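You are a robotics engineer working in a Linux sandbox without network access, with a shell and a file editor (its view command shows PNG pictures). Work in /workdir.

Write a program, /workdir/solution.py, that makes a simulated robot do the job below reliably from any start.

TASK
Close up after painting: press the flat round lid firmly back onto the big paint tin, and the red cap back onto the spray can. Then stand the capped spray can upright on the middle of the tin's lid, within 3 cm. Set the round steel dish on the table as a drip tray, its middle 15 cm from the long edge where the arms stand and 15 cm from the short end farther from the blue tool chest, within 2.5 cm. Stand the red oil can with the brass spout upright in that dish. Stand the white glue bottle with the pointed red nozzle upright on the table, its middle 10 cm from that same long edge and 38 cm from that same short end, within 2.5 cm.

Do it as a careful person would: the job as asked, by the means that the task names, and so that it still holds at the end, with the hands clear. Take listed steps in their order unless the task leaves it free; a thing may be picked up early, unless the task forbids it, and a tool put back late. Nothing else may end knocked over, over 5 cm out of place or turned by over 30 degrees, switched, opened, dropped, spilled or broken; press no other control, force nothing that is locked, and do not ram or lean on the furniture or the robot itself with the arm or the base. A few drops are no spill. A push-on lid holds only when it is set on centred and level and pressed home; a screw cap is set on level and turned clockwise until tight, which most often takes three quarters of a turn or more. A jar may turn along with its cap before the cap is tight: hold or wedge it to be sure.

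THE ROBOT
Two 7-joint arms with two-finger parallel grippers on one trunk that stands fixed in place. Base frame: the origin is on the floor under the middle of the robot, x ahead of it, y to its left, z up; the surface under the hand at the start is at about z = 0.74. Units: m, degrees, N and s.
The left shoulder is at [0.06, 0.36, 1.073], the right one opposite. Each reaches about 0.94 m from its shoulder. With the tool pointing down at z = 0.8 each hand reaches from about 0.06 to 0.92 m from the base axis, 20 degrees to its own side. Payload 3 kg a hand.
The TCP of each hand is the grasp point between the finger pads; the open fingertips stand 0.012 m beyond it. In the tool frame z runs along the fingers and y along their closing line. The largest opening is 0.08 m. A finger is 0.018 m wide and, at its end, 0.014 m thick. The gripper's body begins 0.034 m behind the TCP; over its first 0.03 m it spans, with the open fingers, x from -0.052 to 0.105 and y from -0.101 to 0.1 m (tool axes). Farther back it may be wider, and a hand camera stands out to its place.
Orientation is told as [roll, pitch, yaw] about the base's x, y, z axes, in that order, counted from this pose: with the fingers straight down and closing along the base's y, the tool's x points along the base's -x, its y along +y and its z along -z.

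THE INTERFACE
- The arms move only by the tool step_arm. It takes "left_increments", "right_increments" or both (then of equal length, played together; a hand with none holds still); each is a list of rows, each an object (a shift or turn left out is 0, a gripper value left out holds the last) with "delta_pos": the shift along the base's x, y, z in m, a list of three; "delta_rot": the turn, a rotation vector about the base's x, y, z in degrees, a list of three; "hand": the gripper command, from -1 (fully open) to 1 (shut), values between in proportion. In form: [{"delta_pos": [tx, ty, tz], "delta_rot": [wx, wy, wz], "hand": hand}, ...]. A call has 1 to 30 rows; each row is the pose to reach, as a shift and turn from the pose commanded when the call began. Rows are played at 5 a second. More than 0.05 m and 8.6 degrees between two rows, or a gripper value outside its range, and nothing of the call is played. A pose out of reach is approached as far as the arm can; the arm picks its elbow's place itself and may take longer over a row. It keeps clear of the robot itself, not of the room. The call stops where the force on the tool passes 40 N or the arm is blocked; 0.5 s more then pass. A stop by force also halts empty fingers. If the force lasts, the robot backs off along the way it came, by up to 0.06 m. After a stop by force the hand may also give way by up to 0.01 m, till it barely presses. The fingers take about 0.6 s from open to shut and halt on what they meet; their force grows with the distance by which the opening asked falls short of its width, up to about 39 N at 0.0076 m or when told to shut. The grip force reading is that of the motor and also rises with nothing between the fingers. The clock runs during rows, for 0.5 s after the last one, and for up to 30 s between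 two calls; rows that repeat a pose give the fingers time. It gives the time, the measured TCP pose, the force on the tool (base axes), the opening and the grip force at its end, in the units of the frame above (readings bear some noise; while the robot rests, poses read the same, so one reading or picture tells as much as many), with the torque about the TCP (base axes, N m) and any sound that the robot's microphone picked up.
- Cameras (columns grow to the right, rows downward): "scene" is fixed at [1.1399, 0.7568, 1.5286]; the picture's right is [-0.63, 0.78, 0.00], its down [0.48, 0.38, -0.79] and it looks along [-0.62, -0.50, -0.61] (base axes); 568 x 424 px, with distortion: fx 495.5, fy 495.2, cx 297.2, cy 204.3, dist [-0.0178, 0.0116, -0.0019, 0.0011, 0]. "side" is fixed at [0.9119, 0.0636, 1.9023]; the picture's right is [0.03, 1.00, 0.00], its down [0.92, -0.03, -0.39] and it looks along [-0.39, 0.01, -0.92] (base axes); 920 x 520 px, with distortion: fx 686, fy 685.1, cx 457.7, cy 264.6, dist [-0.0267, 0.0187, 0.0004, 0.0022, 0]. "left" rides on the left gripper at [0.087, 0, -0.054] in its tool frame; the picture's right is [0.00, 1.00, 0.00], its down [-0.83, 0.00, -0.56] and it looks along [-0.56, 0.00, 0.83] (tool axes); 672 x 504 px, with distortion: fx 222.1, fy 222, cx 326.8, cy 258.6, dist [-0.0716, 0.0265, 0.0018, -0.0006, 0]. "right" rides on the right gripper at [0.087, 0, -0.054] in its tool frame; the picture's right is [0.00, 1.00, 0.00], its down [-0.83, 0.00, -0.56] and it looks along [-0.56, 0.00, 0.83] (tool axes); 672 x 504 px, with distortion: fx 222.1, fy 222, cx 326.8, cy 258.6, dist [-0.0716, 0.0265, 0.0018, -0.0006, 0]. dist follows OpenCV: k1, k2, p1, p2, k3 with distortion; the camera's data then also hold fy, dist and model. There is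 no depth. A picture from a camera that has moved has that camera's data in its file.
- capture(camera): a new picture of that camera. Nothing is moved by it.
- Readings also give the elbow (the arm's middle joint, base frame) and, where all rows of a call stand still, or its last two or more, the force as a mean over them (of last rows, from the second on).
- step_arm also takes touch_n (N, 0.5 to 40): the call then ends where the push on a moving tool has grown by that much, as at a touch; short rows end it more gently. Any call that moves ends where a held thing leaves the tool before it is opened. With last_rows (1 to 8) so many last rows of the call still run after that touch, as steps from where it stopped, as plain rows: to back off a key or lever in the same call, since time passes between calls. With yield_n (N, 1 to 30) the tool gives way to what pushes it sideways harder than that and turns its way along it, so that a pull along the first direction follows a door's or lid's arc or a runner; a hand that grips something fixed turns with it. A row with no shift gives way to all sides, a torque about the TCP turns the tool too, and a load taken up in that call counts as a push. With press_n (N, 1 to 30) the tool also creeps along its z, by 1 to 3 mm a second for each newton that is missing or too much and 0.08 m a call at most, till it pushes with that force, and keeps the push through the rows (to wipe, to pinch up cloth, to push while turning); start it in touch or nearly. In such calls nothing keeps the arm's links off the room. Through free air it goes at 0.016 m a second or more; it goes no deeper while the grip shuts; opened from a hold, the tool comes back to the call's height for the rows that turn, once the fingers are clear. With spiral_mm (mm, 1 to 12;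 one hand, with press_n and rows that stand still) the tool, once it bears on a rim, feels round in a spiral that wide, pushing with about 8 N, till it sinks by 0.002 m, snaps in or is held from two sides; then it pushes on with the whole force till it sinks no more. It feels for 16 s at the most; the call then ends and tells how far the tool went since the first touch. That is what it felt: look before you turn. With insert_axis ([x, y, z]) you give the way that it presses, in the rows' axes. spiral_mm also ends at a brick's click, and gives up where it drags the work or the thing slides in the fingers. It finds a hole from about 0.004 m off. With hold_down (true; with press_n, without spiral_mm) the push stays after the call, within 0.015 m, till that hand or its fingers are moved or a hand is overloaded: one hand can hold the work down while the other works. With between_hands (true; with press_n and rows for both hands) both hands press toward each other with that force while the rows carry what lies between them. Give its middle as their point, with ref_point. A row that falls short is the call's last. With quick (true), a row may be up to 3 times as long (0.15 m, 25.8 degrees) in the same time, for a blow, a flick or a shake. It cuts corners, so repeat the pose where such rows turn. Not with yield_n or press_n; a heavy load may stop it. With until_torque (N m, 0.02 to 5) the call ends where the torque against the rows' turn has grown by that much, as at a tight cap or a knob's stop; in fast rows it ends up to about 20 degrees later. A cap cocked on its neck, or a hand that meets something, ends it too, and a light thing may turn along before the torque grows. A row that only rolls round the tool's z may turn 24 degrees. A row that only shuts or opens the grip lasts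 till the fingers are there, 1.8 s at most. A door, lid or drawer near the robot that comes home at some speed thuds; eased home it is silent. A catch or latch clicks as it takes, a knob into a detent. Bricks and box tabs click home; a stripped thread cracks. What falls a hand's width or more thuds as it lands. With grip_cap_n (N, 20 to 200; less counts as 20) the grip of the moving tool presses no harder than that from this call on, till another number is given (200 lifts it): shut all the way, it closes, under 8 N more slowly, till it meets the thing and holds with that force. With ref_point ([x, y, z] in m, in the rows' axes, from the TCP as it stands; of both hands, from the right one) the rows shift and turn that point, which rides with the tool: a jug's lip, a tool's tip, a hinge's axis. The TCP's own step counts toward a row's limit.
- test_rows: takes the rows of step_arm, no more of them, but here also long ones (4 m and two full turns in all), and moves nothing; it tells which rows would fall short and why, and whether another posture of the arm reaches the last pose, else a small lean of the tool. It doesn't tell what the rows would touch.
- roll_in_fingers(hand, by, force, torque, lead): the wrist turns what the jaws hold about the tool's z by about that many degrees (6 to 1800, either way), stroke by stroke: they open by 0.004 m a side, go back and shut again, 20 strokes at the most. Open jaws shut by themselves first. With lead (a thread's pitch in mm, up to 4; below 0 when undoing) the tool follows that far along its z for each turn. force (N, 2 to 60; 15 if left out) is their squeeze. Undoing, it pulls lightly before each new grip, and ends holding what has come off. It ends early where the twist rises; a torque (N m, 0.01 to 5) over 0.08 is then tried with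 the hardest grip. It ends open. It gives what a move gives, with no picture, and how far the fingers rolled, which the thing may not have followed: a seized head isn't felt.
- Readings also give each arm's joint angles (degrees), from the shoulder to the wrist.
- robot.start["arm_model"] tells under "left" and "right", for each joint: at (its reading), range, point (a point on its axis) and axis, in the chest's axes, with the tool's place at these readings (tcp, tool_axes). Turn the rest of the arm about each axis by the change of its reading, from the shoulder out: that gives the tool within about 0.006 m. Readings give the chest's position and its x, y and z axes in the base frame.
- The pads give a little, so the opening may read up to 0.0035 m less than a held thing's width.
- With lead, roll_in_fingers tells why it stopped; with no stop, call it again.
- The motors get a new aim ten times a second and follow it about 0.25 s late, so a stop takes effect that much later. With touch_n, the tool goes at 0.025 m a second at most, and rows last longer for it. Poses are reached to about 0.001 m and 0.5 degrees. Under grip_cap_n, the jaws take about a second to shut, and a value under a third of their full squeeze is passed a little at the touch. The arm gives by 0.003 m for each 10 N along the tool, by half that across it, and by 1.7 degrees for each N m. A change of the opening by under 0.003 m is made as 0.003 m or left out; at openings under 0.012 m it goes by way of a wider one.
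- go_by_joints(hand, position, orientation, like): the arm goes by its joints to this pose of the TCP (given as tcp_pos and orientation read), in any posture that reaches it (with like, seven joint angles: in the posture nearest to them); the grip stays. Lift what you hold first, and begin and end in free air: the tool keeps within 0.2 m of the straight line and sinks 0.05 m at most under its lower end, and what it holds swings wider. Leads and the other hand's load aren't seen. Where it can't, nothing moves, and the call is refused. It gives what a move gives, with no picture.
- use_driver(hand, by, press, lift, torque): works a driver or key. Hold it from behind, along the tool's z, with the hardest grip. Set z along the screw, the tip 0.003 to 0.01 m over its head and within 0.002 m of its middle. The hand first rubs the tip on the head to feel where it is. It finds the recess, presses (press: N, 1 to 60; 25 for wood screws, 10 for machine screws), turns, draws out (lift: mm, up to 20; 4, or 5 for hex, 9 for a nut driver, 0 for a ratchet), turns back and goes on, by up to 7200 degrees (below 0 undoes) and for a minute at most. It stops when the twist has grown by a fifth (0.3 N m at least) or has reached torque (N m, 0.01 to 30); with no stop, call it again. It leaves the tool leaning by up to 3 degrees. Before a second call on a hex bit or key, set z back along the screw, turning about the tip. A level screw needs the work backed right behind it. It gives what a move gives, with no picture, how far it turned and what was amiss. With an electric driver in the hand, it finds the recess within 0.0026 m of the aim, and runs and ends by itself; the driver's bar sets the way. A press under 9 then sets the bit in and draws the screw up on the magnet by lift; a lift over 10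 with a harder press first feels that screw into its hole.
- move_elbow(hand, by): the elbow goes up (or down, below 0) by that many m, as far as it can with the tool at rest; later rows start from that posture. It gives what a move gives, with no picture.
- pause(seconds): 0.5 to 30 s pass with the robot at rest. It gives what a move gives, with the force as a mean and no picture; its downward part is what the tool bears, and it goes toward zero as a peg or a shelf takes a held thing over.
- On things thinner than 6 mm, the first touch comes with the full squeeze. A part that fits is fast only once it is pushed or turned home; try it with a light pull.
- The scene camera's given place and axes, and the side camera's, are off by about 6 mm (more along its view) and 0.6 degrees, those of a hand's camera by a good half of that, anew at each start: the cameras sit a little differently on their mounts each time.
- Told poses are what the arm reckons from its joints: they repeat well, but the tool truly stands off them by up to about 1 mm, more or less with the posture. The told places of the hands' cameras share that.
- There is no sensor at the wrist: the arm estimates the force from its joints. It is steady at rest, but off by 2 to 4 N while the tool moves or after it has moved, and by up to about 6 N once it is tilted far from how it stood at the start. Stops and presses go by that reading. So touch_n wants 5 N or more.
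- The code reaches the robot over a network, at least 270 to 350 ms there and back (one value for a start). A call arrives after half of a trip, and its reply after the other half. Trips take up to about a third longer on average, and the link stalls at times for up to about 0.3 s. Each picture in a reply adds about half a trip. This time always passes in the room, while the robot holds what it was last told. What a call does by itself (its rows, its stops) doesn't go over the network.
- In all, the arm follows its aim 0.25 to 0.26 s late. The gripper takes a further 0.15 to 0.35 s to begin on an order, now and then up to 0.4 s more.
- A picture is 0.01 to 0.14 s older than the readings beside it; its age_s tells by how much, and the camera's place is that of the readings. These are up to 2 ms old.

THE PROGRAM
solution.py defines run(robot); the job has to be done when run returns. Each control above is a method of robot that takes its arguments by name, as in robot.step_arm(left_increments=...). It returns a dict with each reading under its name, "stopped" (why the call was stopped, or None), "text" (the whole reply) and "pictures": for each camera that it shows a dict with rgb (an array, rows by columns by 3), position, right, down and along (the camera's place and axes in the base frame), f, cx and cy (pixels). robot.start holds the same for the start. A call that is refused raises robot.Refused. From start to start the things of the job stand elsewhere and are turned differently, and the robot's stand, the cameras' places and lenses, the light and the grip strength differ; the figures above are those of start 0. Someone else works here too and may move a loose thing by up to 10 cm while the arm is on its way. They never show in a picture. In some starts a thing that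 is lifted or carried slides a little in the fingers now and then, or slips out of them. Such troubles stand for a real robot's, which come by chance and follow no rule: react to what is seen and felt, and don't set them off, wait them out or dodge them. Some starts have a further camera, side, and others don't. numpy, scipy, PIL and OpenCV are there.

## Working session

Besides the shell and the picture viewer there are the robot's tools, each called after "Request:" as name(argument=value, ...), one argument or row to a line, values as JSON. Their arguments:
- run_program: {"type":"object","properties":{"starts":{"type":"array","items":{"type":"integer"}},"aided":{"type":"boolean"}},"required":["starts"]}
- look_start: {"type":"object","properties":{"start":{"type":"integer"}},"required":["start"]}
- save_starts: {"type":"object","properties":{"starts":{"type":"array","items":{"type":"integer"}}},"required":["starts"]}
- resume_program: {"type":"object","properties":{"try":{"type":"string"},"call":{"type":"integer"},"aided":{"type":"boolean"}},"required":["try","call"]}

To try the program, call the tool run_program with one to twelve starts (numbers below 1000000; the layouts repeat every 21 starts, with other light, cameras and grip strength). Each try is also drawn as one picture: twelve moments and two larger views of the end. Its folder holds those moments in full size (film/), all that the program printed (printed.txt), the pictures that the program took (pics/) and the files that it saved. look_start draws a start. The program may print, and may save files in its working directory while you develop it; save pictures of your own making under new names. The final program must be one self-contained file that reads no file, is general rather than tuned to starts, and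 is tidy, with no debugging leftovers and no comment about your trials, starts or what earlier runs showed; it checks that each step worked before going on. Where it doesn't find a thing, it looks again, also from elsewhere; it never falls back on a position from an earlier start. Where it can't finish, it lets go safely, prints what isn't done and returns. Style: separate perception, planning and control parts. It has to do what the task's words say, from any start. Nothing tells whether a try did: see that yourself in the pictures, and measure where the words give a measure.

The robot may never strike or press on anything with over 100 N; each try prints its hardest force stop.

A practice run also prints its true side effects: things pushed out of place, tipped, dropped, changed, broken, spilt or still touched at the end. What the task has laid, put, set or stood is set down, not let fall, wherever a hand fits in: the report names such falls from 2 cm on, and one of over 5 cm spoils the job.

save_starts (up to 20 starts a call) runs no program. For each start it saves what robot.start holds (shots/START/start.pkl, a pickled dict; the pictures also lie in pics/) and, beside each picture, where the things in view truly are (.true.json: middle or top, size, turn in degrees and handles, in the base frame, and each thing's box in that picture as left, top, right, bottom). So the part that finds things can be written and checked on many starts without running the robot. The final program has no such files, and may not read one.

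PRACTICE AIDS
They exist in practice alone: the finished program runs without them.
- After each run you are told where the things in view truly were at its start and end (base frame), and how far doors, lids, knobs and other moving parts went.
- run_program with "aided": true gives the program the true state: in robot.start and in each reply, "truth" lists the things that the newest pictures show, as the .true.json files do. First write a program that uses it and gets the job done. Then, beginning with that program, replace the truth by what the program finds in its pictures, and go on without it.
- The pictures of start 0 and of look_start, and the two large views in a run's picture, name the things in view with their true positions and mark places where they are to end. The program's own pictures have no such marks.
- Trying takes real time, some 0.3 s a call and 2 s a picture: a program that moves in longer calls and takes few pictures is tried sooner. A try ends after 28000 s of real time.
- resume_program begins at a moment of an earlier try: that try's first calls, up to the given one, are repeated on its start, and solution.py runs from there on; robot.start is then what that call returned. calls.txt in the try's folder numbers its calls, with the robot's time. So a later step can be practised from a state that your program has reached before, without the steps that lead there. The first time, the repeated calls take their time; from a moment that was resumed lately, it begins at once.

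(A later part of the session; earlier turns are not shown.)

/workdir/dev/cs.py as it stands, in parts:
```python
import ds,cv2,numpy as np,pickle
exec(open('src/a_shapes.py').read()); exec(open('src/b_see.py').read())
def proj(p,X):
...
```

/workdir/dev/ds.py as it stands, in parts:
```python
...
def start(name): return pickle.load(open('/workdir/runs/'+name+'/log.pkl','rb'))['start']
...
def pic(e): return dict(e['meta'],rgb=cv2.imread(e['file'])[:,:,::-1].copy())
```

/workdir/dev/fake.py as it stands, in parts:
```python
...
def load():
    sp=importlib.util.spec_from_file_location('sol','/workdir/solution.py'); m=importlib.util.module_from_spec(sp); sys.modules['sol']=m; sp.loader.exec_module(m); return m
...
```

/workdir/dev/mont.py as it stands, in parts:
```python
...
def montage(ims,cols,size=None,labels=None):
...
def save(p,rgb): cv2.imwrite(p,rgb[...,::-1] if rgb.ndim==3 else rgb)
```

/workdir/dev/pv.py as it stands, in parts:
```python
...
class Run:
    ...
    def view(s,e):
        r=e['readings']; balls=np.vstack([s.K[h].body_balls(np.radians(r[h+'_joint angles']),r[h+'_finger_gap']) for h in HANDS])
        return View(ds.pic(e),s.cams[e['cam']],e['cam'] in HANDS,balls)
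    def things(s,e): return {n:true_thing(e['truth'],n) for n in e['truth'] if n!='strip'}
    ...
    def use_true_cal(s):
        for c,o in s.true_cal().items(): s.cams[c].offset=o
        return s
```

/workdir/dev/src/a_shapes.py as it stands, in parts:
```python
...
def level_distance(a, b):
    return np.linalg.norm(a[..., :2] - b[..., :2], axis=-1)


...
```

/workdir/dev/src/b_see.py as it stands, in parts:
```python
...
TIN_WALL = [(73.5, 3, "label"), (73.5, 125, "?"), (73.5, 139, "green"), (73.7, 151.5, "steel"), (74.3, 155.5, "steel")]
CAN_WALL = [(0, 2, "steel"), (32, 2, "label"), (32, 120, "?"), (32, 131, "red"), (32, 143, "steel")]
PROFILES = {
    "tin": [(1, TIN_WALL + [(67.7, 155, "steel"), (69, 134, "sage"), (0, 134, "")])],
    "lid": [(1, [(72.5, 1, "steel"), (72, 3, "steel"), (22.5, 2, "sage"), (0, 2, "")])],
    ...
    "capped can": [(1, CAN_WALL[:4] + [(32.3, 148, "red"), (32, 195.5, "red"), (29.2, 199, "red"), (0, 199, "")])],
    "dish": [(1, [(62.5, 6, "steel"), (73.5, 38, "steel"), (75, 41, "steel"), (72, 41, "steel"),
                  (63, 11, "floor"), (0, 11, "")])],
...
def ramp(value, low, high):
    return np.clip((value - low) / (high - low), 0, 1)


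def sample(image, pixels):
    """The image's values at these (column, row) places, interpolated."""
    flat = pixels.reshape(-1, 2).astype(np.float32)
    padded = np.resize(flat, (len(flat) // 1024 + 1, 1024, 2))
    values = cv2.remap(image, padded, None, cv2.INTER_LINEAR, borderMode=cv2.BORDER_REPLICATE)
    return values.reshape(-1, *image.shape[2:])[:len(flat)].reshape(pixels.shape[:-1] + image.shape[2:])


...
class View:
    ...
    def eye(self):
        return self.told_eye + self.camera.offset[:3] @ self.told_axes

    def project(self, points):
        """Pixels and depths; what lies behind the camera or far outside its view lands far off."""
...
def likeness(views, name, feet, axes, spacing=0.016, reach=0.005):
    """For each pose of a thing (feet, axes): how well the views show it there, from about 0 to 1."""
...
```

```bash
cd /workdir/dev; cat src/d_control.py; cat src/aided_job.py
```

```text
# ======================================================================================
# Control
# ======================================================================================

MAX_ROWS = 30
BRISK, STEADY, GENTLE, CREEP = 0.045, 0.028, 0.012, 0.002  # metres a row
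TOUCH_N = 6.0
ARM_GIVE = np.array([0.0002, 0.0002, 0.0004])  # metres a newton


class Slipped(Trouble):
    """What the hand held has left it."""


class Link:
    """The line to the robot: keeps the latest readings, and what was heard."""

    def __init__(self, robot):
        self.robot = robot
        self.readings = robot.start
        self.snaps = 0

    def call(self, control, **arguments):
        try:
            reply = getattr(self.robot, control)(**arguments)
        except self.robot.Refused as refusal:
            raise Trouble(f"{control} was refused: {refusal}") from refusal
        if "left_tcp_pos" in reply:
            self.readings = reply
        self.snaps += sum(line.startswith("heard") and "snap" in line for line in reply["text"].splitlines())
        return reply

    def picture(self, camera):
        return self.call("capture", camera=camera)["pictures"][camera]


def eased_shares(length, pace):
    """Shares of a path for successive rows: none longer than pace, and shorter ones at both ends."""
    for count in itertools.count(1):
        rank = np.arange(1, count + 1)
        steps = np.minimum(pace, 0.011 * np.minimum(rank, rank[::-1]) - 0.004)
        if steps.sum() >= length:
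            return np.cumsum(steps) / steps.sum()


class Arm:
    """Moves one hand, and keeps track of its commanded pose and of what it holds."""

    def __init__(self, link, hand):
        self.link, self.hand = link, hand
        self.load = []
        self.aim = np.zeros(6)
        self.aim = self.pose

    def reading(self, name):
        return np.array(self.link.readings[f"{self.hand}_{name}"])

    @property
    def gap(self):
        return float(self.reading("finger_gap"))

    @property
    def pose(self):
        """The measured pose, with its yaw counted on from the commanded one."""
        turn = Rotation.from_euler("xyz", self.reading("orientation"), degrees=True)
        _, _, z, w = turn.as_quat()
        yaw = self.aim[5] + (2 * np.degrees(np.arctan2(z, w)) - self.aim[5] + 180) % 360 - 180
        lean = (Rotation.from_euler("z", -yaw, degrees=True) * turn).as_rotvec(degrees=True)
        return np.r_[self.reading("tcp_pos"), lean[:2], yaw]

    def rows(self, poses, gap=None):
        turns = Rotation.from_matrix(tool_axes(poses) @ tool_axes(self.aim).T).as_rotvec(degrees=True)
        grip = {} if gap is None else {"hand": float(np.clip(1 - 2 * gap / FULL_GAP, -1, 1))}
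        return [{"delta_pos": (pose - self.aim)[:3].tolist(), "delta_rot": turn.tolist(), **grip}
                for pose, turn in zip(poses, turns)]

    def settle(self, poses, reply, yielded=False):
        """Note where a call has left the commanded pose."""
        self.aim = poses[len(poses) // 2]
        miss = np.abs(self.pose - poses[-1])
        astray = reply["stopped"] or yielded or miss[:3].max() > 0.004 or miss[3:].max() > 2
        self.aim = self.pose if astray else poses[-1]

    def play(self, poses, gap=None, **options):
        """One call. Returns why it was stopped, or None."""
        reply = self.link.call("step_arm", **{f"{self.hand}_increments": self.rows(poses, gap)}, **options)
        self.settle(poses, reply, "press_n" in options)
        if self.load and "held thing left" in (reply["stopped"] or ""):
            raise Slipped(f"the {self.load[0].name} left the {self.hand} hand")
        return reply["stopped"]

    def follow(self, waypoints, pace, gap=None, **options):
        """Go along the waypoints in as few calls as will do. Returns why it was stopped, or None."""
        path = np.vstack([self.aim, waypoints])
        length = path_length(path)[-1]
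        sweep = np.abs(np.diff(path[:, 3:], axis=0)).sum()
        calls = next(count for count in itertools.count(1)
                     if len(eased_shares(length / count, pace)) <= MAX_ROWS and min(sweep, length / count / 0.0058) < 170)
        for call in range(calls):
            stopped = self.play(spread(path, (call + eased_shares(length / calls, pace)) / calls), gap, **options)
            if stopped:
                return stopped
        return None

    def move(self, waypoints, pace=None, gap=None):
        """Go through free air; being stopped or falling short is trouble."""
        goal = np.atleast_2d(waypoints)[-1]
        stopped = self.follow(waypoints, pace or (STEADY if self.load else BRISK), gap)
        if stopped:
            raise Trouble(stopped)
        if path_length(np.array([self.aim, goal]))[-1] > 0.003:
            stopped = self.follow(goal, GENTLE)
            if stopped or path_length(np.array([self.aim, goal]))[-1] > 0.015:
                raise Trouble(stopped or f"the {self.hand} hand fell short of {np.round(goal, 2)}")

    def shift(self, by, pace=None, gap=None):
        self.move(shifted(self.aim, by), pace, gap)

    def feel(self, goal, pace=CREEP, force=TOUCH_N):
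        """Go toward goal until something is touched. Returns whether something was."""
        return bool(self.follow(goal, pace, touch_n=force))

    def set_gap(self, gap):
        self.play(np.array([self.aim]), gap)

    def release(self, gap):
        self.load = []
        self.set_gap(gap)

    def bear_down(self, force, seconds=0.8, slide=np.zeros(3), pace=CREEP):
        """Push straight down with this force, and then slide on while still pushing."""
        shares = np.zeros(round(seconds * 5))
        if slide.any():
            shares = np.r_[shares, eased_shares(np.linalg.norm(slide), pace), 1.0]
        start = self.aim
        for first in range(0, len(shares), MAX_ROWS):
            poses = np.array([shifted(start, share * slide) for share in shares[first:first + MAX_ROWS]])
            if self.play(at_height(poses, self.aim[2]), press_n=force, insert_axis=[0, 0, -1]):
                break

    def press_home(self, forces):
        """From a touch, push straight down with each force in turn until a snap is heard; then ease off."""
        snaps, rest, total = self.link.snaps, self.reading("ft_force") * (1 - UP), np.zeros(3)
        for force in forces:
            step = (self.reading("ft_force") - rest - force * UP) * ARM_GIVE
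            rows = [{"delta_pos": (share * step).tolist()} for share in (*eased_shares(np.linalg.norm(step), CREEP), 1.0)]
            stopped = self.link.call("step_arm", **{f"{self.hand}_increments": rows})["stopped"]
            total = np.zeros(3) if stopped else total + step
            if stopped:
                self.aim = self.pose
            if stopped or self.link.snaps > snaps:
                break
        self.aim = shifted(self.aim, total)
        return self.link.snaps > snaps


def move_together(link, goals):
    """Move several empty hands at once, each straight to its pose."""
    paths = {arm: np.array([arm.aim, goal]) for arm, goal in goals.items()}
    shares = eased_shares(max(path_length(path)[-1] for path in paths.values()), BRISK)
    for part in np.array_split(shares, -(-len(shares) // 20)):
        poses = {arm: spread(path, part) for arm, path in paths.items()}
        reply = link.call("step_arm", **{f"{arm.hand}_increments": arm.rows(poses[arm]) for arm in poses})
        for arm in poses:
            arm.settle(poses[arm], reply)
        if reply["stopped"]:
            raise Trouble(reply["stopped"])


import pickle, time, traceback
NAMES={'paint tin':'tin','spray can':'can','steel parts dish':'dish','oil can':'oil','glue bottle':'glue'}
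OUT=open('say.txt','w'); LOG=[]; TRUE={}
def true_things(reply):
    out={}
    for t in reply.get('truth') or []:
        n=NAMES.get(t['name'])
        if t['name']=='lid': n='lid' if t['size'][0]>0.09 else 'cap'
        if t['name']=='table front strip': n='strip'
        if n: out[n]=t
    return out
class Spy:
    def __init__(s,robot):
        s.r=robot; s.start=robot.start; s.Refused=robot.Refused; TRUE.update(true_things(robot.start)); s.tag=''; s.n=0
    def __getattr__(s,name):
        def f(**kw):
            rep=getattr(s.r,name)(**kw); s.n+=1
            new=true_things(rep); TRUE.update(new)
            LOG.append(dict(n=s.n,name=name,tag=s.tag,kw=kw,rep={k:v for k,v in rep.items() if k not in('pictures','truth')},truth=dict(TRUE),fresh=list(new),pics={k:{a:b for a,b in v.items() if a!='rgb'} for k,v in rep.get('pictures',{}).items()}))
            return rep
        return f
class World:
    def __init__(s): s.things={}; s.table=None
    def clutter_distance(s,p): return 0.29-s.table.measure(p)[0]
    def sync(s):
        for n,t in TRUE.items():
            if n=='strip': s.table=Table(np.array(t['top'])-[0.13,0.57,0],heading(0.),heading(90.)); continue
            c=np.array(t['centre']); ax=turned(UP*(t['yaw']+180))
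            if n=='oil': c=c-0.029*ax[:,0]
            s.things[n]=Thing(n,c-UP*t['size'][2]/2,ax)
PARK={'left':np.array([0.36,0.62,1.12,0,0,0.]),'right':np.array([0.36,-0.56,1.12,0,0,0.])}
SURVEY=[((0.46,0.25,1.09,0,20,0),(0.42,-0.30,1.06,0,20,0)),
        ((0.68,0.24,1.09,0,-5,40),(0.62,-0.34,1.06,0,0,55)),
        ((0.66,0.46,1.09,0,10,-25),(0.64,-0.08,1.08,0,5,0)),
        ((0.52,0.48,1.06,0,0,-75),(0.48,-0.02,1.08,0,10,-55))]
class Job:
    def __init__(s,robot):
        s.spy=Spy(robot); s.link=Link(s.spy); s.arms={h:Arm(s.link,h) for h in HANDS}; s.world=World(); s.plan=Planner(robot.start,s.world); s.things=s.world.things
    def say(s,*a):
        print(f"[{s.spy.n} {s.link.readings['clock']}]",*a,file=OUT,flush=True)
        if any(w in str(a) for w in ('TROUBLE','moved')): print(s.spy.n,*a)
    def look(s,tag,*cams):
        s.spy.tag=tag
        for c in cams: s.link.picture(c)
        s.world.sync()
    def travel(s,arm,goal,gap=None,ignore=()):
        for other in s.arms.values():
            if other is not arm and level_distance(other.aim,PARK[other.hand])>0.02:
                other.move(s.plan.route(other.hand,other.aim,PARK[other.hand],other.gap))
        t=time.time(); r=s.plan.route(arm.hand,arm.aim,goal,max(arm.gap,gap or 0),arm.load,ignore)
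        if time.time()-t>1: s.say('route took',time.time()-t)
        arm.move(r,gap=gap)
    def survey(s):
        for l,r in SURVEY:
            move_together(s.link,{s.arms['left']:np.array(l,float),s.arms['right']:np.array(r,float)})
            s.look('survey','left','right')
        move_together(s.link,{s.arms[h]:PARK[h] for h in HANDS}); s.look('survey','scene','side')
    def finger_pose(s,hand,p,gap,ignore,yaws=YAWS):
        poses=[np.r_[p,0,-lean,yaw] for yaw in yaws for lean in (0,10,20,30)]
        return s.plan.best_pose(hand,poses,gap,np.array([-q[4]/15 for q in poses]),ignore)
    def close_tin(s):
        arm=s.arms['left']; h='left'; T=s.things
        if T['lid'].foot[2]<0.8:
            for k in range(8):
                lid=T['lid']; path=s.plan.lid_ledge(h,lid) if k==0 or level_distance(lid.foot,path[-1])>0.04 else path[-1:]
                d=path[0]-lid.foot; d[2]=0
                s.say('lid',lid.foot,path)
                if len(path)==1 and abs(d[0])<0.005 and abs(d[1])<0.03: break
                n=np.linalg.norm(d); lead=min(0.03,0.1*n)*unit(d)
                pose=s.finger_pose(h,at_height(lid.foot+lead+0.01*s.world.table.inward,TABLE_Z+0.024),0.04,('lid','table'))
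                if k==0:
                    s.travel(arm,shifted(pose,0.09*UP),0.04); s.look('lid hover',h)
                    if level_distance(T['lid'].foot,lid.foot)>0.01: s.say('lid moved'); continue
                s.travel(arm,pose,0.04,('lid',))
                arm.feel(shifted(pose,-0.016*UP),0.003)
                arm.bear_down(10,0.6,d+[0,0.15*d[1],0],GENTLE)
                arm.shift(0.09*UP); s.look('lid dragged',h)
            pinch=s.plan.best_pose(h,s.plan.lid_pinches(h,T['lid'].foot),0.03,np.array([0,0,0.2]),('lid','table'),(0,0.1,0.2)); u=tool_axes(pinch)[:,2]
            lid=T['lid']
            s.travel(arm,shifted(pinch,-0.055*u),0.03); s.look('lid prepinch',h,'scene')
            if level_distance(T['lid'].foot,lid.foot)>0.01: raise Trouble('lid moved')
            arm.move(shifted(pinch,-0.026*u),GENTLE)
            if arm.feel(pinch,0.005): s.say('touched on pinch',arm.aim-pinch)
            arm.set_gap(0); s.say('pinched',arm.gap,arm.reading('joint angles'))
            if arm.gap<0.001: raise Trouble('no lid')
            arm.load=[lid.relative_to(arm.pose)]
            for k in range(3):
                tin=T['tin']; lay=s.plan.lid_laying(h,arm.load[0])
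                s.travel(arm,shifted(lay,0.03*UP)); s.look('lid over tin',h,'scene','side')
                if level_distance(T['tin'].foot,tin.foot)<0.003: break
                s.say('tin moved')
            s.say('over',lay,T['lid'].foot-arm.load[0].carried_to(arm.pose).foot,arm.reading('joint angles'))
            arm.move(shifted(lay,0.008*UP),GENTLE); arm.feel(shifted(lay,0.0005*UP))
            arm.release(0.025); arm.shift(-0.035*tool_axes(lay)[:,2],GENTLE); s.look('lid laid',h)
        for k in range(6):
            top=T['tin'].point(0,TIN_HEIGHT+0.026)
            pose=s.finger_pose(h,top,0,('lid','tin'))
            s.travel(arm,shifted(pose,0.07*UP),0); s.look('lid on tin',h)
            d=T['tin'].foot-T['lid'].foot; d[2]=0; n=np.linalg.norm(d); s.say('lid off',d,TRUE['lid']['tilt'],pose)
            if n>0.08: raise Trouble('lid is off')
            if n>0.0033:
                p=np.r_[at_height(T['lid'].foot-0.04*unit(d),top[2]),pose[3:]]
                arm.move([shifted(p,0.02*UP),p]); arm.feel(shifted(p,-0.02*UP)); z=arm.pose[2]
                arm.bear_down(8,0.6,d*1.1); s.say('slid',z,arm.pose[2],arm.reading('ft_force'))
                arm.shift(0.015*UP)
            else:
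                p=np.r_[at_height(T['tin'].foot,top[2]),pose[3:]]
                arm.move(p); arm.feel(shifted(p,-0.02*UP)); z=arm.pose[2]; n0=s.link.snaps
                arm.press_home((15,25,30,33,35,37)); s.say('pressed',z,arm.pose[2],arm.reading('ft_force'),s.link.snaps-n0)
                arm.shift(0.08*UP); s.look('lid pressed',h)
                if s.link.snaps>n0: return
        raise Trouble('lid not on')
    def pick(s,names,goal,support=(),hands=HANDS,shun=None):
        T=s.things; name=names[0]
        for k in range(4):
            if TRUE[name]['tilt']>20: raise Trouble(name+' lies')
            thing=T[name]; t=time.time()
            tr=s.plan.transfer([T[n] for n in names],standing_grips(thing,len(names)>1),goal(),support,hands,shun); arm=s.arms[tr.hand]
            s.say('plan',name,tr.hand,tr.grip.pose[3:],tr.place[5])
            s.travel(arm,shifted(tr.grip.pose,0.08*UP),tr.grip.opening); s.look(name+' hover',tr.hand)
            if level_distance(T[name].foot,thing.foot)>0.004: s.say(name,'moved',T[name].foot-thing.foot); continue
            arm.move(shifted(tr.grip.pose,0.04*UP))
            if arm.feel(tr.grip.pose,0.005): s.say('touched',arm.aim-tr.grip.pose)
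            arm.set_gap(0); s.say('grip',arm.gap,arm.reading('gripper_force')); s.look(name+' gripped',tr.hand)
            if abs(arm.gap-tr.grip.width)>0.005 or arm.gap<0.001: raise Trouble('bad grip')
            arm.load=[T[n].relative_to(arm.pose) for n in names]
            return arm,tr
        raise Trouble('keeps moving')
    def bring(s,arm,tr,goal,hover):
        name=arm.load[0].name
        for k in range(3):
            g=goal(); place=np.r_[g-tool_axes(tr.place)@arm.load[0].foot,tr.place[3:]]
            s.travel(arm,shifted(place,hover*UP)); s.look(name+' over goal',arm.hand,'scene')
            s.say('in hand',name,s.things[name].relative_to(arm.pose).foot-arm.load[0].foot,TRUE[name]['tilt'],arm.gap)
            arm.load=[s.things[t.name].relative_to(arm.pose) for t in arm.load]
            if level_distance(g,goal())<0.01: break
            s.say('goal moved',goal()-g)
        place=np.r_[goal()-tool_axes(tr.place)@arm.load[0].foot,tr.place[3:]]
        arm.move(shifted(place,(hover-0.012)*UP),GENTLE)
        if not arm.feel(shifted(place,-0.02*UP),0.003): s.say('no touch')
        s.say('down',arm.pose-place)
    def leave(s,arm,tr):
        name=arm.load[0].name
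        arm.release(tr.grip.opening); arm.shift(0.08*UP,STEADY); s.look(name+' left',arm.hand)
    def put(s,names,goal,support=(),hover=0.03,shun=None):
        arm,tr=s.pick(names,goal,support,shun=shun); s.bring(arm,tr,goal,hover); s.leave(arm,tr)
        s.say('RESULT',names[0],s.things[names[0]].foot-goal(),TRUE[names[0]]['tilt'])
    def cap_can(s):
        goal=lambda:s.things['can'].point(0,CAN_SHOULDER)
        arm,tr=s.pick(['cap'],goal,('can',)); s.bring(arm,tr,goal,0.055); n0=s.link.snaps
        arm.bear_down(22,1.6); s.say('pressed',arm.reading('ft_force'),s.link.snaps-n0); s.leave(arm,tr)
        if s.link.snaps==n0: raise Trouble('no snap')
    def stand_can(s): s.put(['can','cap'],lambda:s.things['tin'].point(0,TIN_HEIGHT+0.004),('tin','lid'))
    def set_dish(s): s.put(['dish'],lambda:s.world.table.place(0.15,0.15))
    def stand_oil(s): s.put(['oil'],lambda:s.things['dish'].point(0,DISH_FLOOR),('dish',),0.055,s.world.table.place(0.10,0.38))
    def stand_glue(s): s.put(['glue'],lambda:s.world.table.place(0.10,0.38))
    def do(s):
        s.survey()
        for step in (s.close_tin,s.cap_can,s.stand_can,s.set_dish,s.stand_oil,s.stand_glue):
            for k in range(3):
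                try: step(); break
                except Trouble as e:
                    s.say('TROUBLE',step.__name__,e)
                    for arm in s.arms.values():
                        if arm.load or level_distance(arm.aim,PARK[arm.hand])>0.02:
                            s.look('trouble',arm.hand,'scene','side'); s.say(arm.aim,arm.gap,{n:(t['centre'],t['tilt']) for n,t in TRUE.items() if n!='strip'})
                            arm.release(FULL_GAP)
                            try: s.travel(arm,PARK[arm.hand])
                            except Trouble as e: s.say(e)
                    s.look('trouble','scene','side')
        for arm in s.arms.values(): s.travel(arm,PARK[arm.hand])
        s.look('end','scene','side')
def run(robot):
    np.set_printoptions(precision=4,suppress=True,linewidth=200)
    try: Job(robot).do()
    except Exception: print(traceback.format_exc())
    finally: pickle.dump(dict(log=LOG,start={k:v for k,v in robot.start.items() if k!='pictures'}),open('log.pkl','wb'))
```

```bash
cd /workdir/dev; cat ds.py pv.py mont.py vw.py mk_aided.sh
```

```text
import glob,os,pickle,cv2,numpy as np,functools,json
@functools.lru_cache(None)
def run(name):
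    d='/workdir/runs/'+name; D=pickle.load(open(d+'/log.pkl','rb'))
    files=sorted(glob.glob(d+'/pics/*.png'),key=lambda f:int(os.path.basename(f).split('_')[0]))
    files=[f for f in files if not os.path.basename(f).startswith('000_')]
    out=[]; rd=D['start']; k=0
    for e in D['log']:
        if 'left_tcp_pos' in e['rep']: rd=e['rep']
        for cam,meta in e['pics'].items():
            assert cam in os.path.basename(files[k]),(files[k],cam)
            out.append(dict(run=name,n=e['n'],tag=e['tag'],cam=cam,file=files[k],meta=meta,readings=rd,truth=e['truth'],fresh=e['fresh'])); k+=1
    return out
def start(name): return pickle.load(open('/workdir/runs/'+name+'/log.pkl','rb'))['start']
def runs(pat='0[1-9]*'): return [os.path.basename(os.path.dirname(f)) for f in sorted(glob.glob(f'/workdir/runs/{pat}/log.pkl'),key=lambda f:(f.split('/')[-2][:3],int(f.split('start')[-1].split('/')[0])))]
def pic(e): return dict(e['meta'],rgb=cv2.imread(e['file'])[:,:,::-1].copy())
# offline helpers for perception work
import ds,cv2,numpy as np,pickle,sys,time
from mont import *
for f in ('a_shapes','b_see','c_plan'): exec(open(f'/workdir/dev/src/{f}.py').read())
np.set_printoptions(precision=4,suppress=True,linewidth=200)
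def true_thing(T,n):
    t=T[n]; c=np.array(t['centre']); ax=turned(UP*(t['yaw']+180))
    if n=='oil': c=c-0.029*ax[:,0]
    f=c-UP*t['size'][2]/2
    if abs(f[2]-0.74)<0.002: f[2]=0.74
    return Thing(n,f,ax)
def true_table(T): return Table(np.array(T['strip']['top'])-[0.13,0.57,0],heading(0.),heading(90.))
def draw(view,things,im=None,zoom=1,col=None):
    im=cv2.resize(np.clip(view.colours*200,0,255).astype(np.uint8),None,fx=zoom,fy=zoom,interpolation=cv2.INTER_CUBIC) if im is None else im
    for th in things:
        P,T,C,S=[a[0] for a in outline(th.name,((view.eye-th.foot)@th.axes)[None],0.006)]
        px,n,sc,ok=view.trace(th.foot+P@th.axes.T,T@th.axes.T)
        for p,q,c in zip(px[ok&S],n[ok&S],C[ok&S]):
            p=(p+0.5)*zoom-0.5; cv2.line(im,tuple(np.round(p).astype(int).tolist()),tuple(np.round(p+3*q).astype(int).tolist()),col or [(0,255,255),(255,0,255),(255,255,0),(0,0,255),(255,128,0),(0,255,0)][c],1)
    return im
def crop(view,th,size=300,extra=()):
    P=outline(th.name,((view.eye-th.foot)@th.axes)[None],0.02)[0][0]; px=view.project(th.foot+P@th.axes.T)[0]; px=px[px[:,0]>-1e3]
    H,W=view.colours.shape[:2]
    if not len(px): return np.zeros((size,size,3),np.uint8)
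    lo=np.clip(px.min(0)-10,0,[W-20,H-20]); hi=np.clip(px.max(0)+10,lo+20,[W,H]); z=min(4,size/(hi-lo).max())
    im=draw(view,[th,*extra],zoom=z); return im[int(lo[1]*z):int(hi[1]*z),int(lo[0]*z):int(hi[0]*z)]
class Run:
    def __init__(s,name):
        s.name=name; s.E=ds.run(name); s.start=ds.start(name); s.K={h:Kinematics(s.start,h) for h in HANDS}
        s.cams={c:Camera([white_of(ds.pic(e)['rgb']) for e in s.E[:10] if e['cam']==c]) for c in ('left','right','scene','side')}
    def view(s,e):
        r=e['readings']; balls=np.vstack([s.K[h].body_balls(np.radians(r[h+'_joint angles']),r[h+'_finger_gap']) for h in HANDS])
        return View(ds.pic(e),s.cams[e['cam']],e['cam'] in HANDS,balls)
    def things(s,e): return {n:true_thing(e['truth'],n) for n in e['truth'] if n!='strip'}
    def good(s,e): return [n for n in e['fresh'] if n!='strip' and e['truth'][n]['tilt']==0]
    def true_cal(s):
        import os
        f=f'/tmp/cal_{s.name}.pkl'
        if not os.path.exists(f):
            EV=[(e,s.view(e)) for e in s.E[:60] if e['cam'] in HANDS or e['tag'] in('survey','end')]
            for slack in (0.008,0.003,0.001):
                found=[]; th={}
                for i,(e,v) in enumerate(EV):
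                    T=s.things(e)
                    for n in s.good(e):
                        ed=find_edges(v,T[n],[t for k,t in T.items() if k!=n],slack*(1 if v.on_hand else 3))
                        if ed: found.append(replace(ed,name=(n,i))); th[(n,i)]=T[n]
                adjust(found,th,{},list(s.cams.values()))
            pickle.dump({c:k.offset for c,k in s.cams.items()},open(f,'wb'))
        return pickle.load(open(f,'rb'))
    def use_true_cal(s):
        for c,o in s.true_cal().items(): s.cams[c].offset=o
        return s
import cv2,numpy as np
def montage(ims,cols,size=None,labels=None):
    if size is None: size=(ims[0].shape[1],ims[0].shape[0])
    rows=(len(ims)+cols-1)//cols
    M=np.zeros((rows*size[1],cols*size[0],3),np.uint8)
    for i,im in enumerate(ims):
        if im.ndim==2: im=cv2.cvtColor(im,cv2.COLOR_GRAY2RGB)
        s=min(size[0]/im.shape[1],size[1]/im.shape[0])
        r=cv2.resize(im,(int(im.shape[1]*s),int(im.shape[0]*s)),interpolation=cv2.INTER_AREA if s<1 else cv2.INTER_CUBIC).copy()
        if labels: cv2.putText(r,str(labels[i]),(5,20),0,0.7,(255,255,0),2)
        M[(i//cols)*size[1]:(i//cols)*size[1]+r.shape[0],(i%cols)*size[0]:(i%cols)*size[0]+r.shape[1]]=r
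    return M
def save(p,rgb): cv2.imwrite(p,rgb[...,::-1] if rgb.ndim==3 else rgb)
import sys,glob,cv2
from mont import *
# usage: vw.py cols scale files...
cols=int(sys.argv[1]); sc=float(sys.argv[2]); fs=sys.argv[3:]
ims=[cv2.imread(f)[...,::-1] for f in fs]
save('/workdir/dev/v/a.png',montage(ims,cols,(int(ims[0].shape[1]*sc),int(ims[0].shape[0]*sc)),labels=[f.split('/')[-1][:-4] for f in fs]))
#!/bin/bash
cd /workdir/dev; cat src/a_shapes.py src/c_plan.py src/d_control.py src/aided_job.py > ../solution.py
```

```bash
cd /workdir/dev; cat > s0.py <<'E'
from pv import *
R=Run(sys.argv[1])
ims=[ds.pic(e)['rgb'] for e in R.E[:10]]
save('v/a.png',montage(ims,4,(480,360),labels=[e['cam'] for e in R.E[:10]]))
E
python3 s0.py 011_start5; ls /workdir/shots | wc -l; ls /workdir/shots/3 /workdir/shots/3/pics; python3 - <<'E'
import pickle,glob
n=0
for i in range(40):
    d=pickle.load(open(f'/workdir/shots/{i}/start.pkl','rb')); n+= 'side' in d['pictures']
print(n)
E
```

```text
40
/workdir/shots/3:
pics
start.pkl

/workdir/shots/3/pics:
000_left.json
000_left.png
000_left.true.json
000_right.json
000_right.png
000_right.true.json
000_scene.json
000_scene.png
000_scene.true.json
000_side.json
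000_side.png
000_side.true.json
40
```

View /workdir/dev/v/a.png

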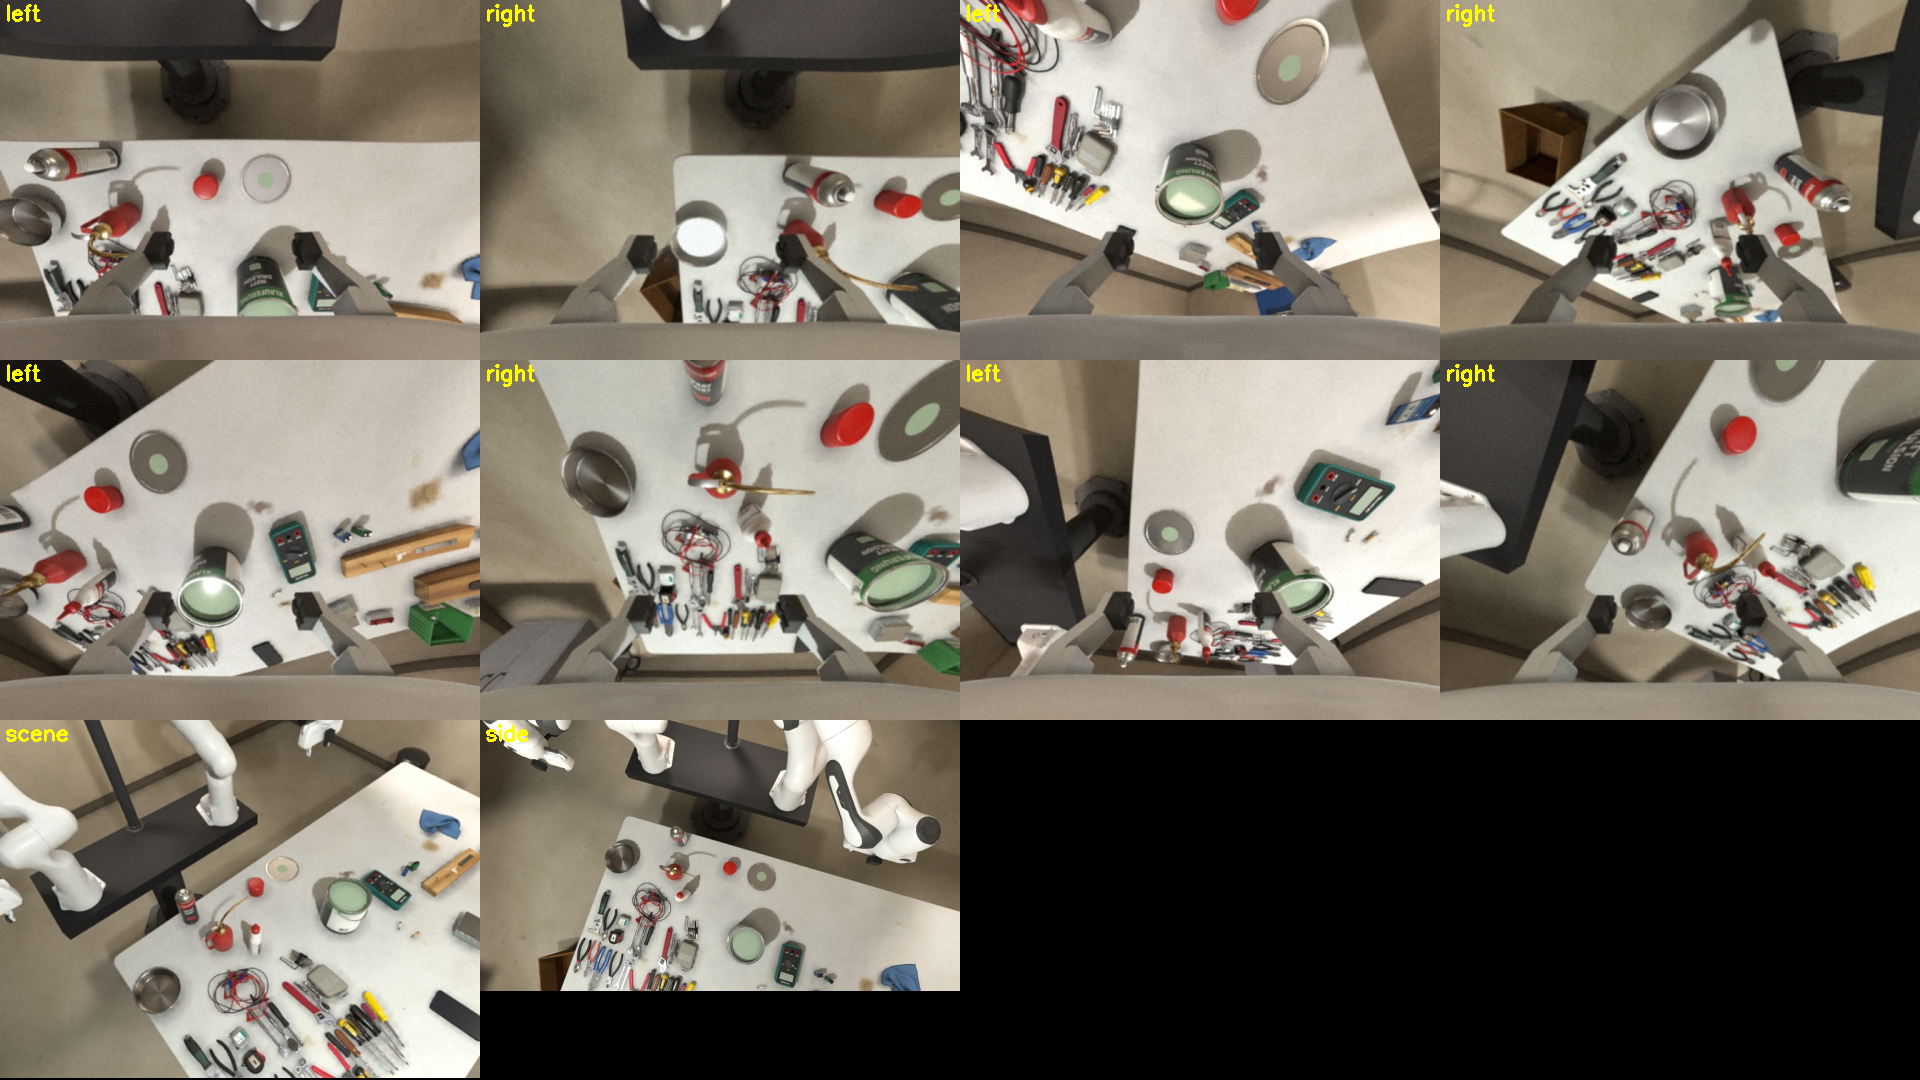

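```bash
cd /workdir/dev; python3 - <<'E'
s=open('src/b_see.py').read()
s=s.replace('(32, 131, "red"), (32, 143, "steel")','(32, 131, "red"), (32, 144.5, "steel")')
s=s.replace('(75, 41, "steel"), (72, 41, "steel")','(75, 41, "steel"), (71.7, 41, "steel")')
s=s.replace('(69, 134, "sage")','(68, 134, "sage")')
open('src/b_see.py','w').write(s)
E
cat > s1.py <<'E'
from pv import *
R=Run(sys.argv[1])
t=time.time(); V=[R.view(e) for e in R.E[:9]]; print('views',time.time()-t)
T=R.things(R.E[9])
xs,ys=np.arange(0.25,1.0,0.008),np.arange(-0.5,0.62,0.008)
G=np.stack(np.meshgrid(xs,ys,[0.74],indexing='ij'),-1).reshape(-1,3)
ims=[]
for n in T:
    t=time.time()
    L=np.concatenate([likeness(V,n,g,np.tile(np.eye(3),(len(g),1,1)),0.03) for g in np.array_split(G,20)])
    d=level_distance(G,T[n].foot)
    print(n,round(time.time()-t,1),'true',L[d<0.012].max().round(2),'other',L[d>0.04].max().round(2),G[d>0.04][L[d>0.04].argmax()])
    ims.append(np.clip(L.reshape(len(xs),-1)*400,0,255).astype(np.uint8))
save('v/a.png',montage(ims,4,(420,280),list(T)))
E
export OMP_NUM_THREADS=1 OPENBLAS_NUM_THREADS=1; python3 s1.py 011_start5
```

```text
views 0.6334598064422607
tin 6.2 true 0.52 other 0.16 [0.49 0.34 0.74]
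can 4.5 true 0.41 other 0.2 [ 0.97  -0.236  0.74 ]
lid 2.4 true 0.79 other 0.17 [0.922 0.58  0.74 ]
dish 4.6 true 0.5 other 0.38 [0.498 0.34  0.74 ]
oil 3.7 true 0.36 other 0.09 [0.514 0.188 0.74 ]
glue 4.0 true 0.39 other 0.14 [ 0.978 -0.228  0.74 ]
cap 1.5 true 0.68 other 0.5 [ 0.594 -0.06   0.74 ]
```

View /workdir/dev/v/a.png

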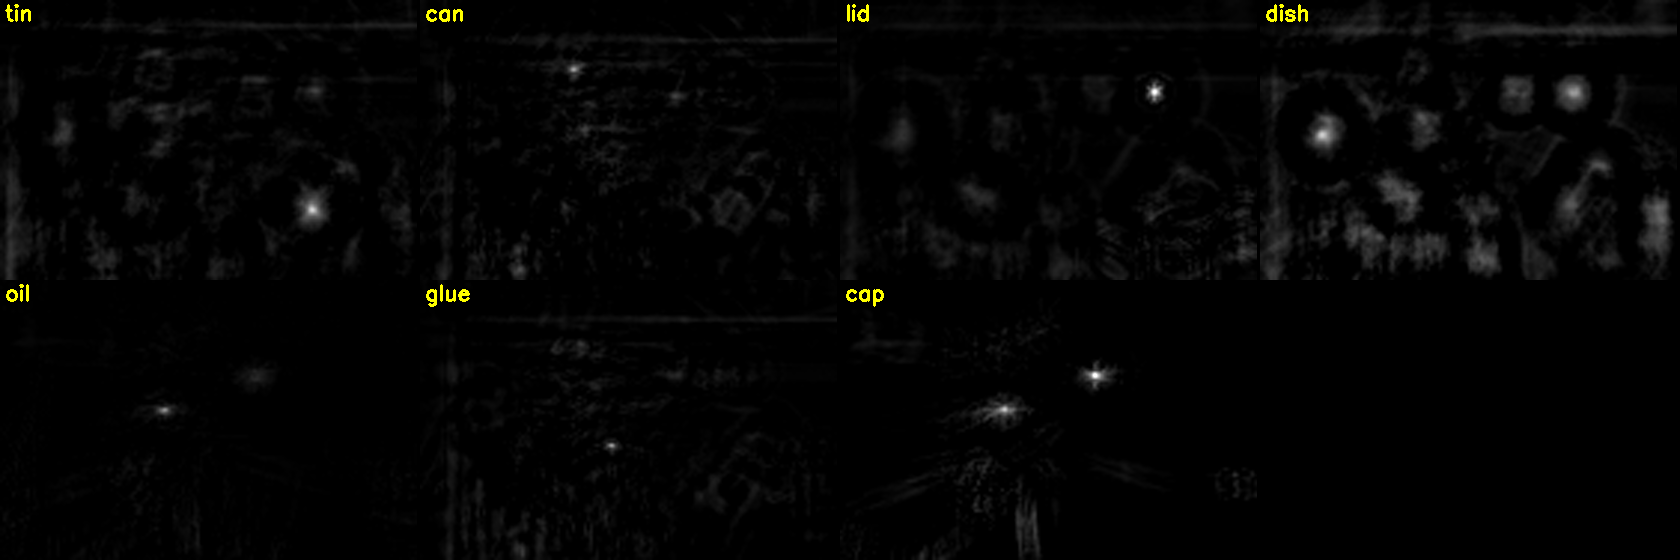

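```bash
cd /workdir/dev; cat > s2.py <<'E'
from pv import *
import warnings; warnings.simplefilter('ignore')
ims=[]
for rn in sys.argv[1:]:
    R=Run(rn).use_true_cal(); V=[R.view(e) for e in R.E[:9]]
    xs,ys=np.arange(0.1,1.5,0.004),np.arange(-0.8,1.7,0.004)
    G=np.stack(np.meshgrid(xs,ys,[0.74],indexing='ij'),-1)[:,:,0]
    C=[];B=[]
    for v in V:
        px=v.project(G)[0]; c=sample(v.colours,px); ok=sample(v.clear,px)>0.99
        lv=c.max(-1); b=ramp(lv,0.55,0.7)*ramp((lv-c.min(-1))/(lv+0.05),0.12,0.07)
        c[~ok]=np.nan; b[~ok]=np.nan; C.append(c); B.append(b)
    M=np.nan_to_num(np.nanmedian(C,0)); ims.append(np.clip(M*220,0,255).astype(np.uint8))
    ims.append((np.nan_to_num(np.nanmean(B,0))*255).astype(np.uint8))
    ims.append((np.nan_to_num(np.nanmax(B,0))*255).astype(np.uint8))
save('v/a.png',montage(ims,3))
E
export OMP_NUM_THREADS=1 OPENBLAS_NUM_THREADS=1; python3 s2.py 011_start5 011_start8 011_start13
```

```text
(no output)
```

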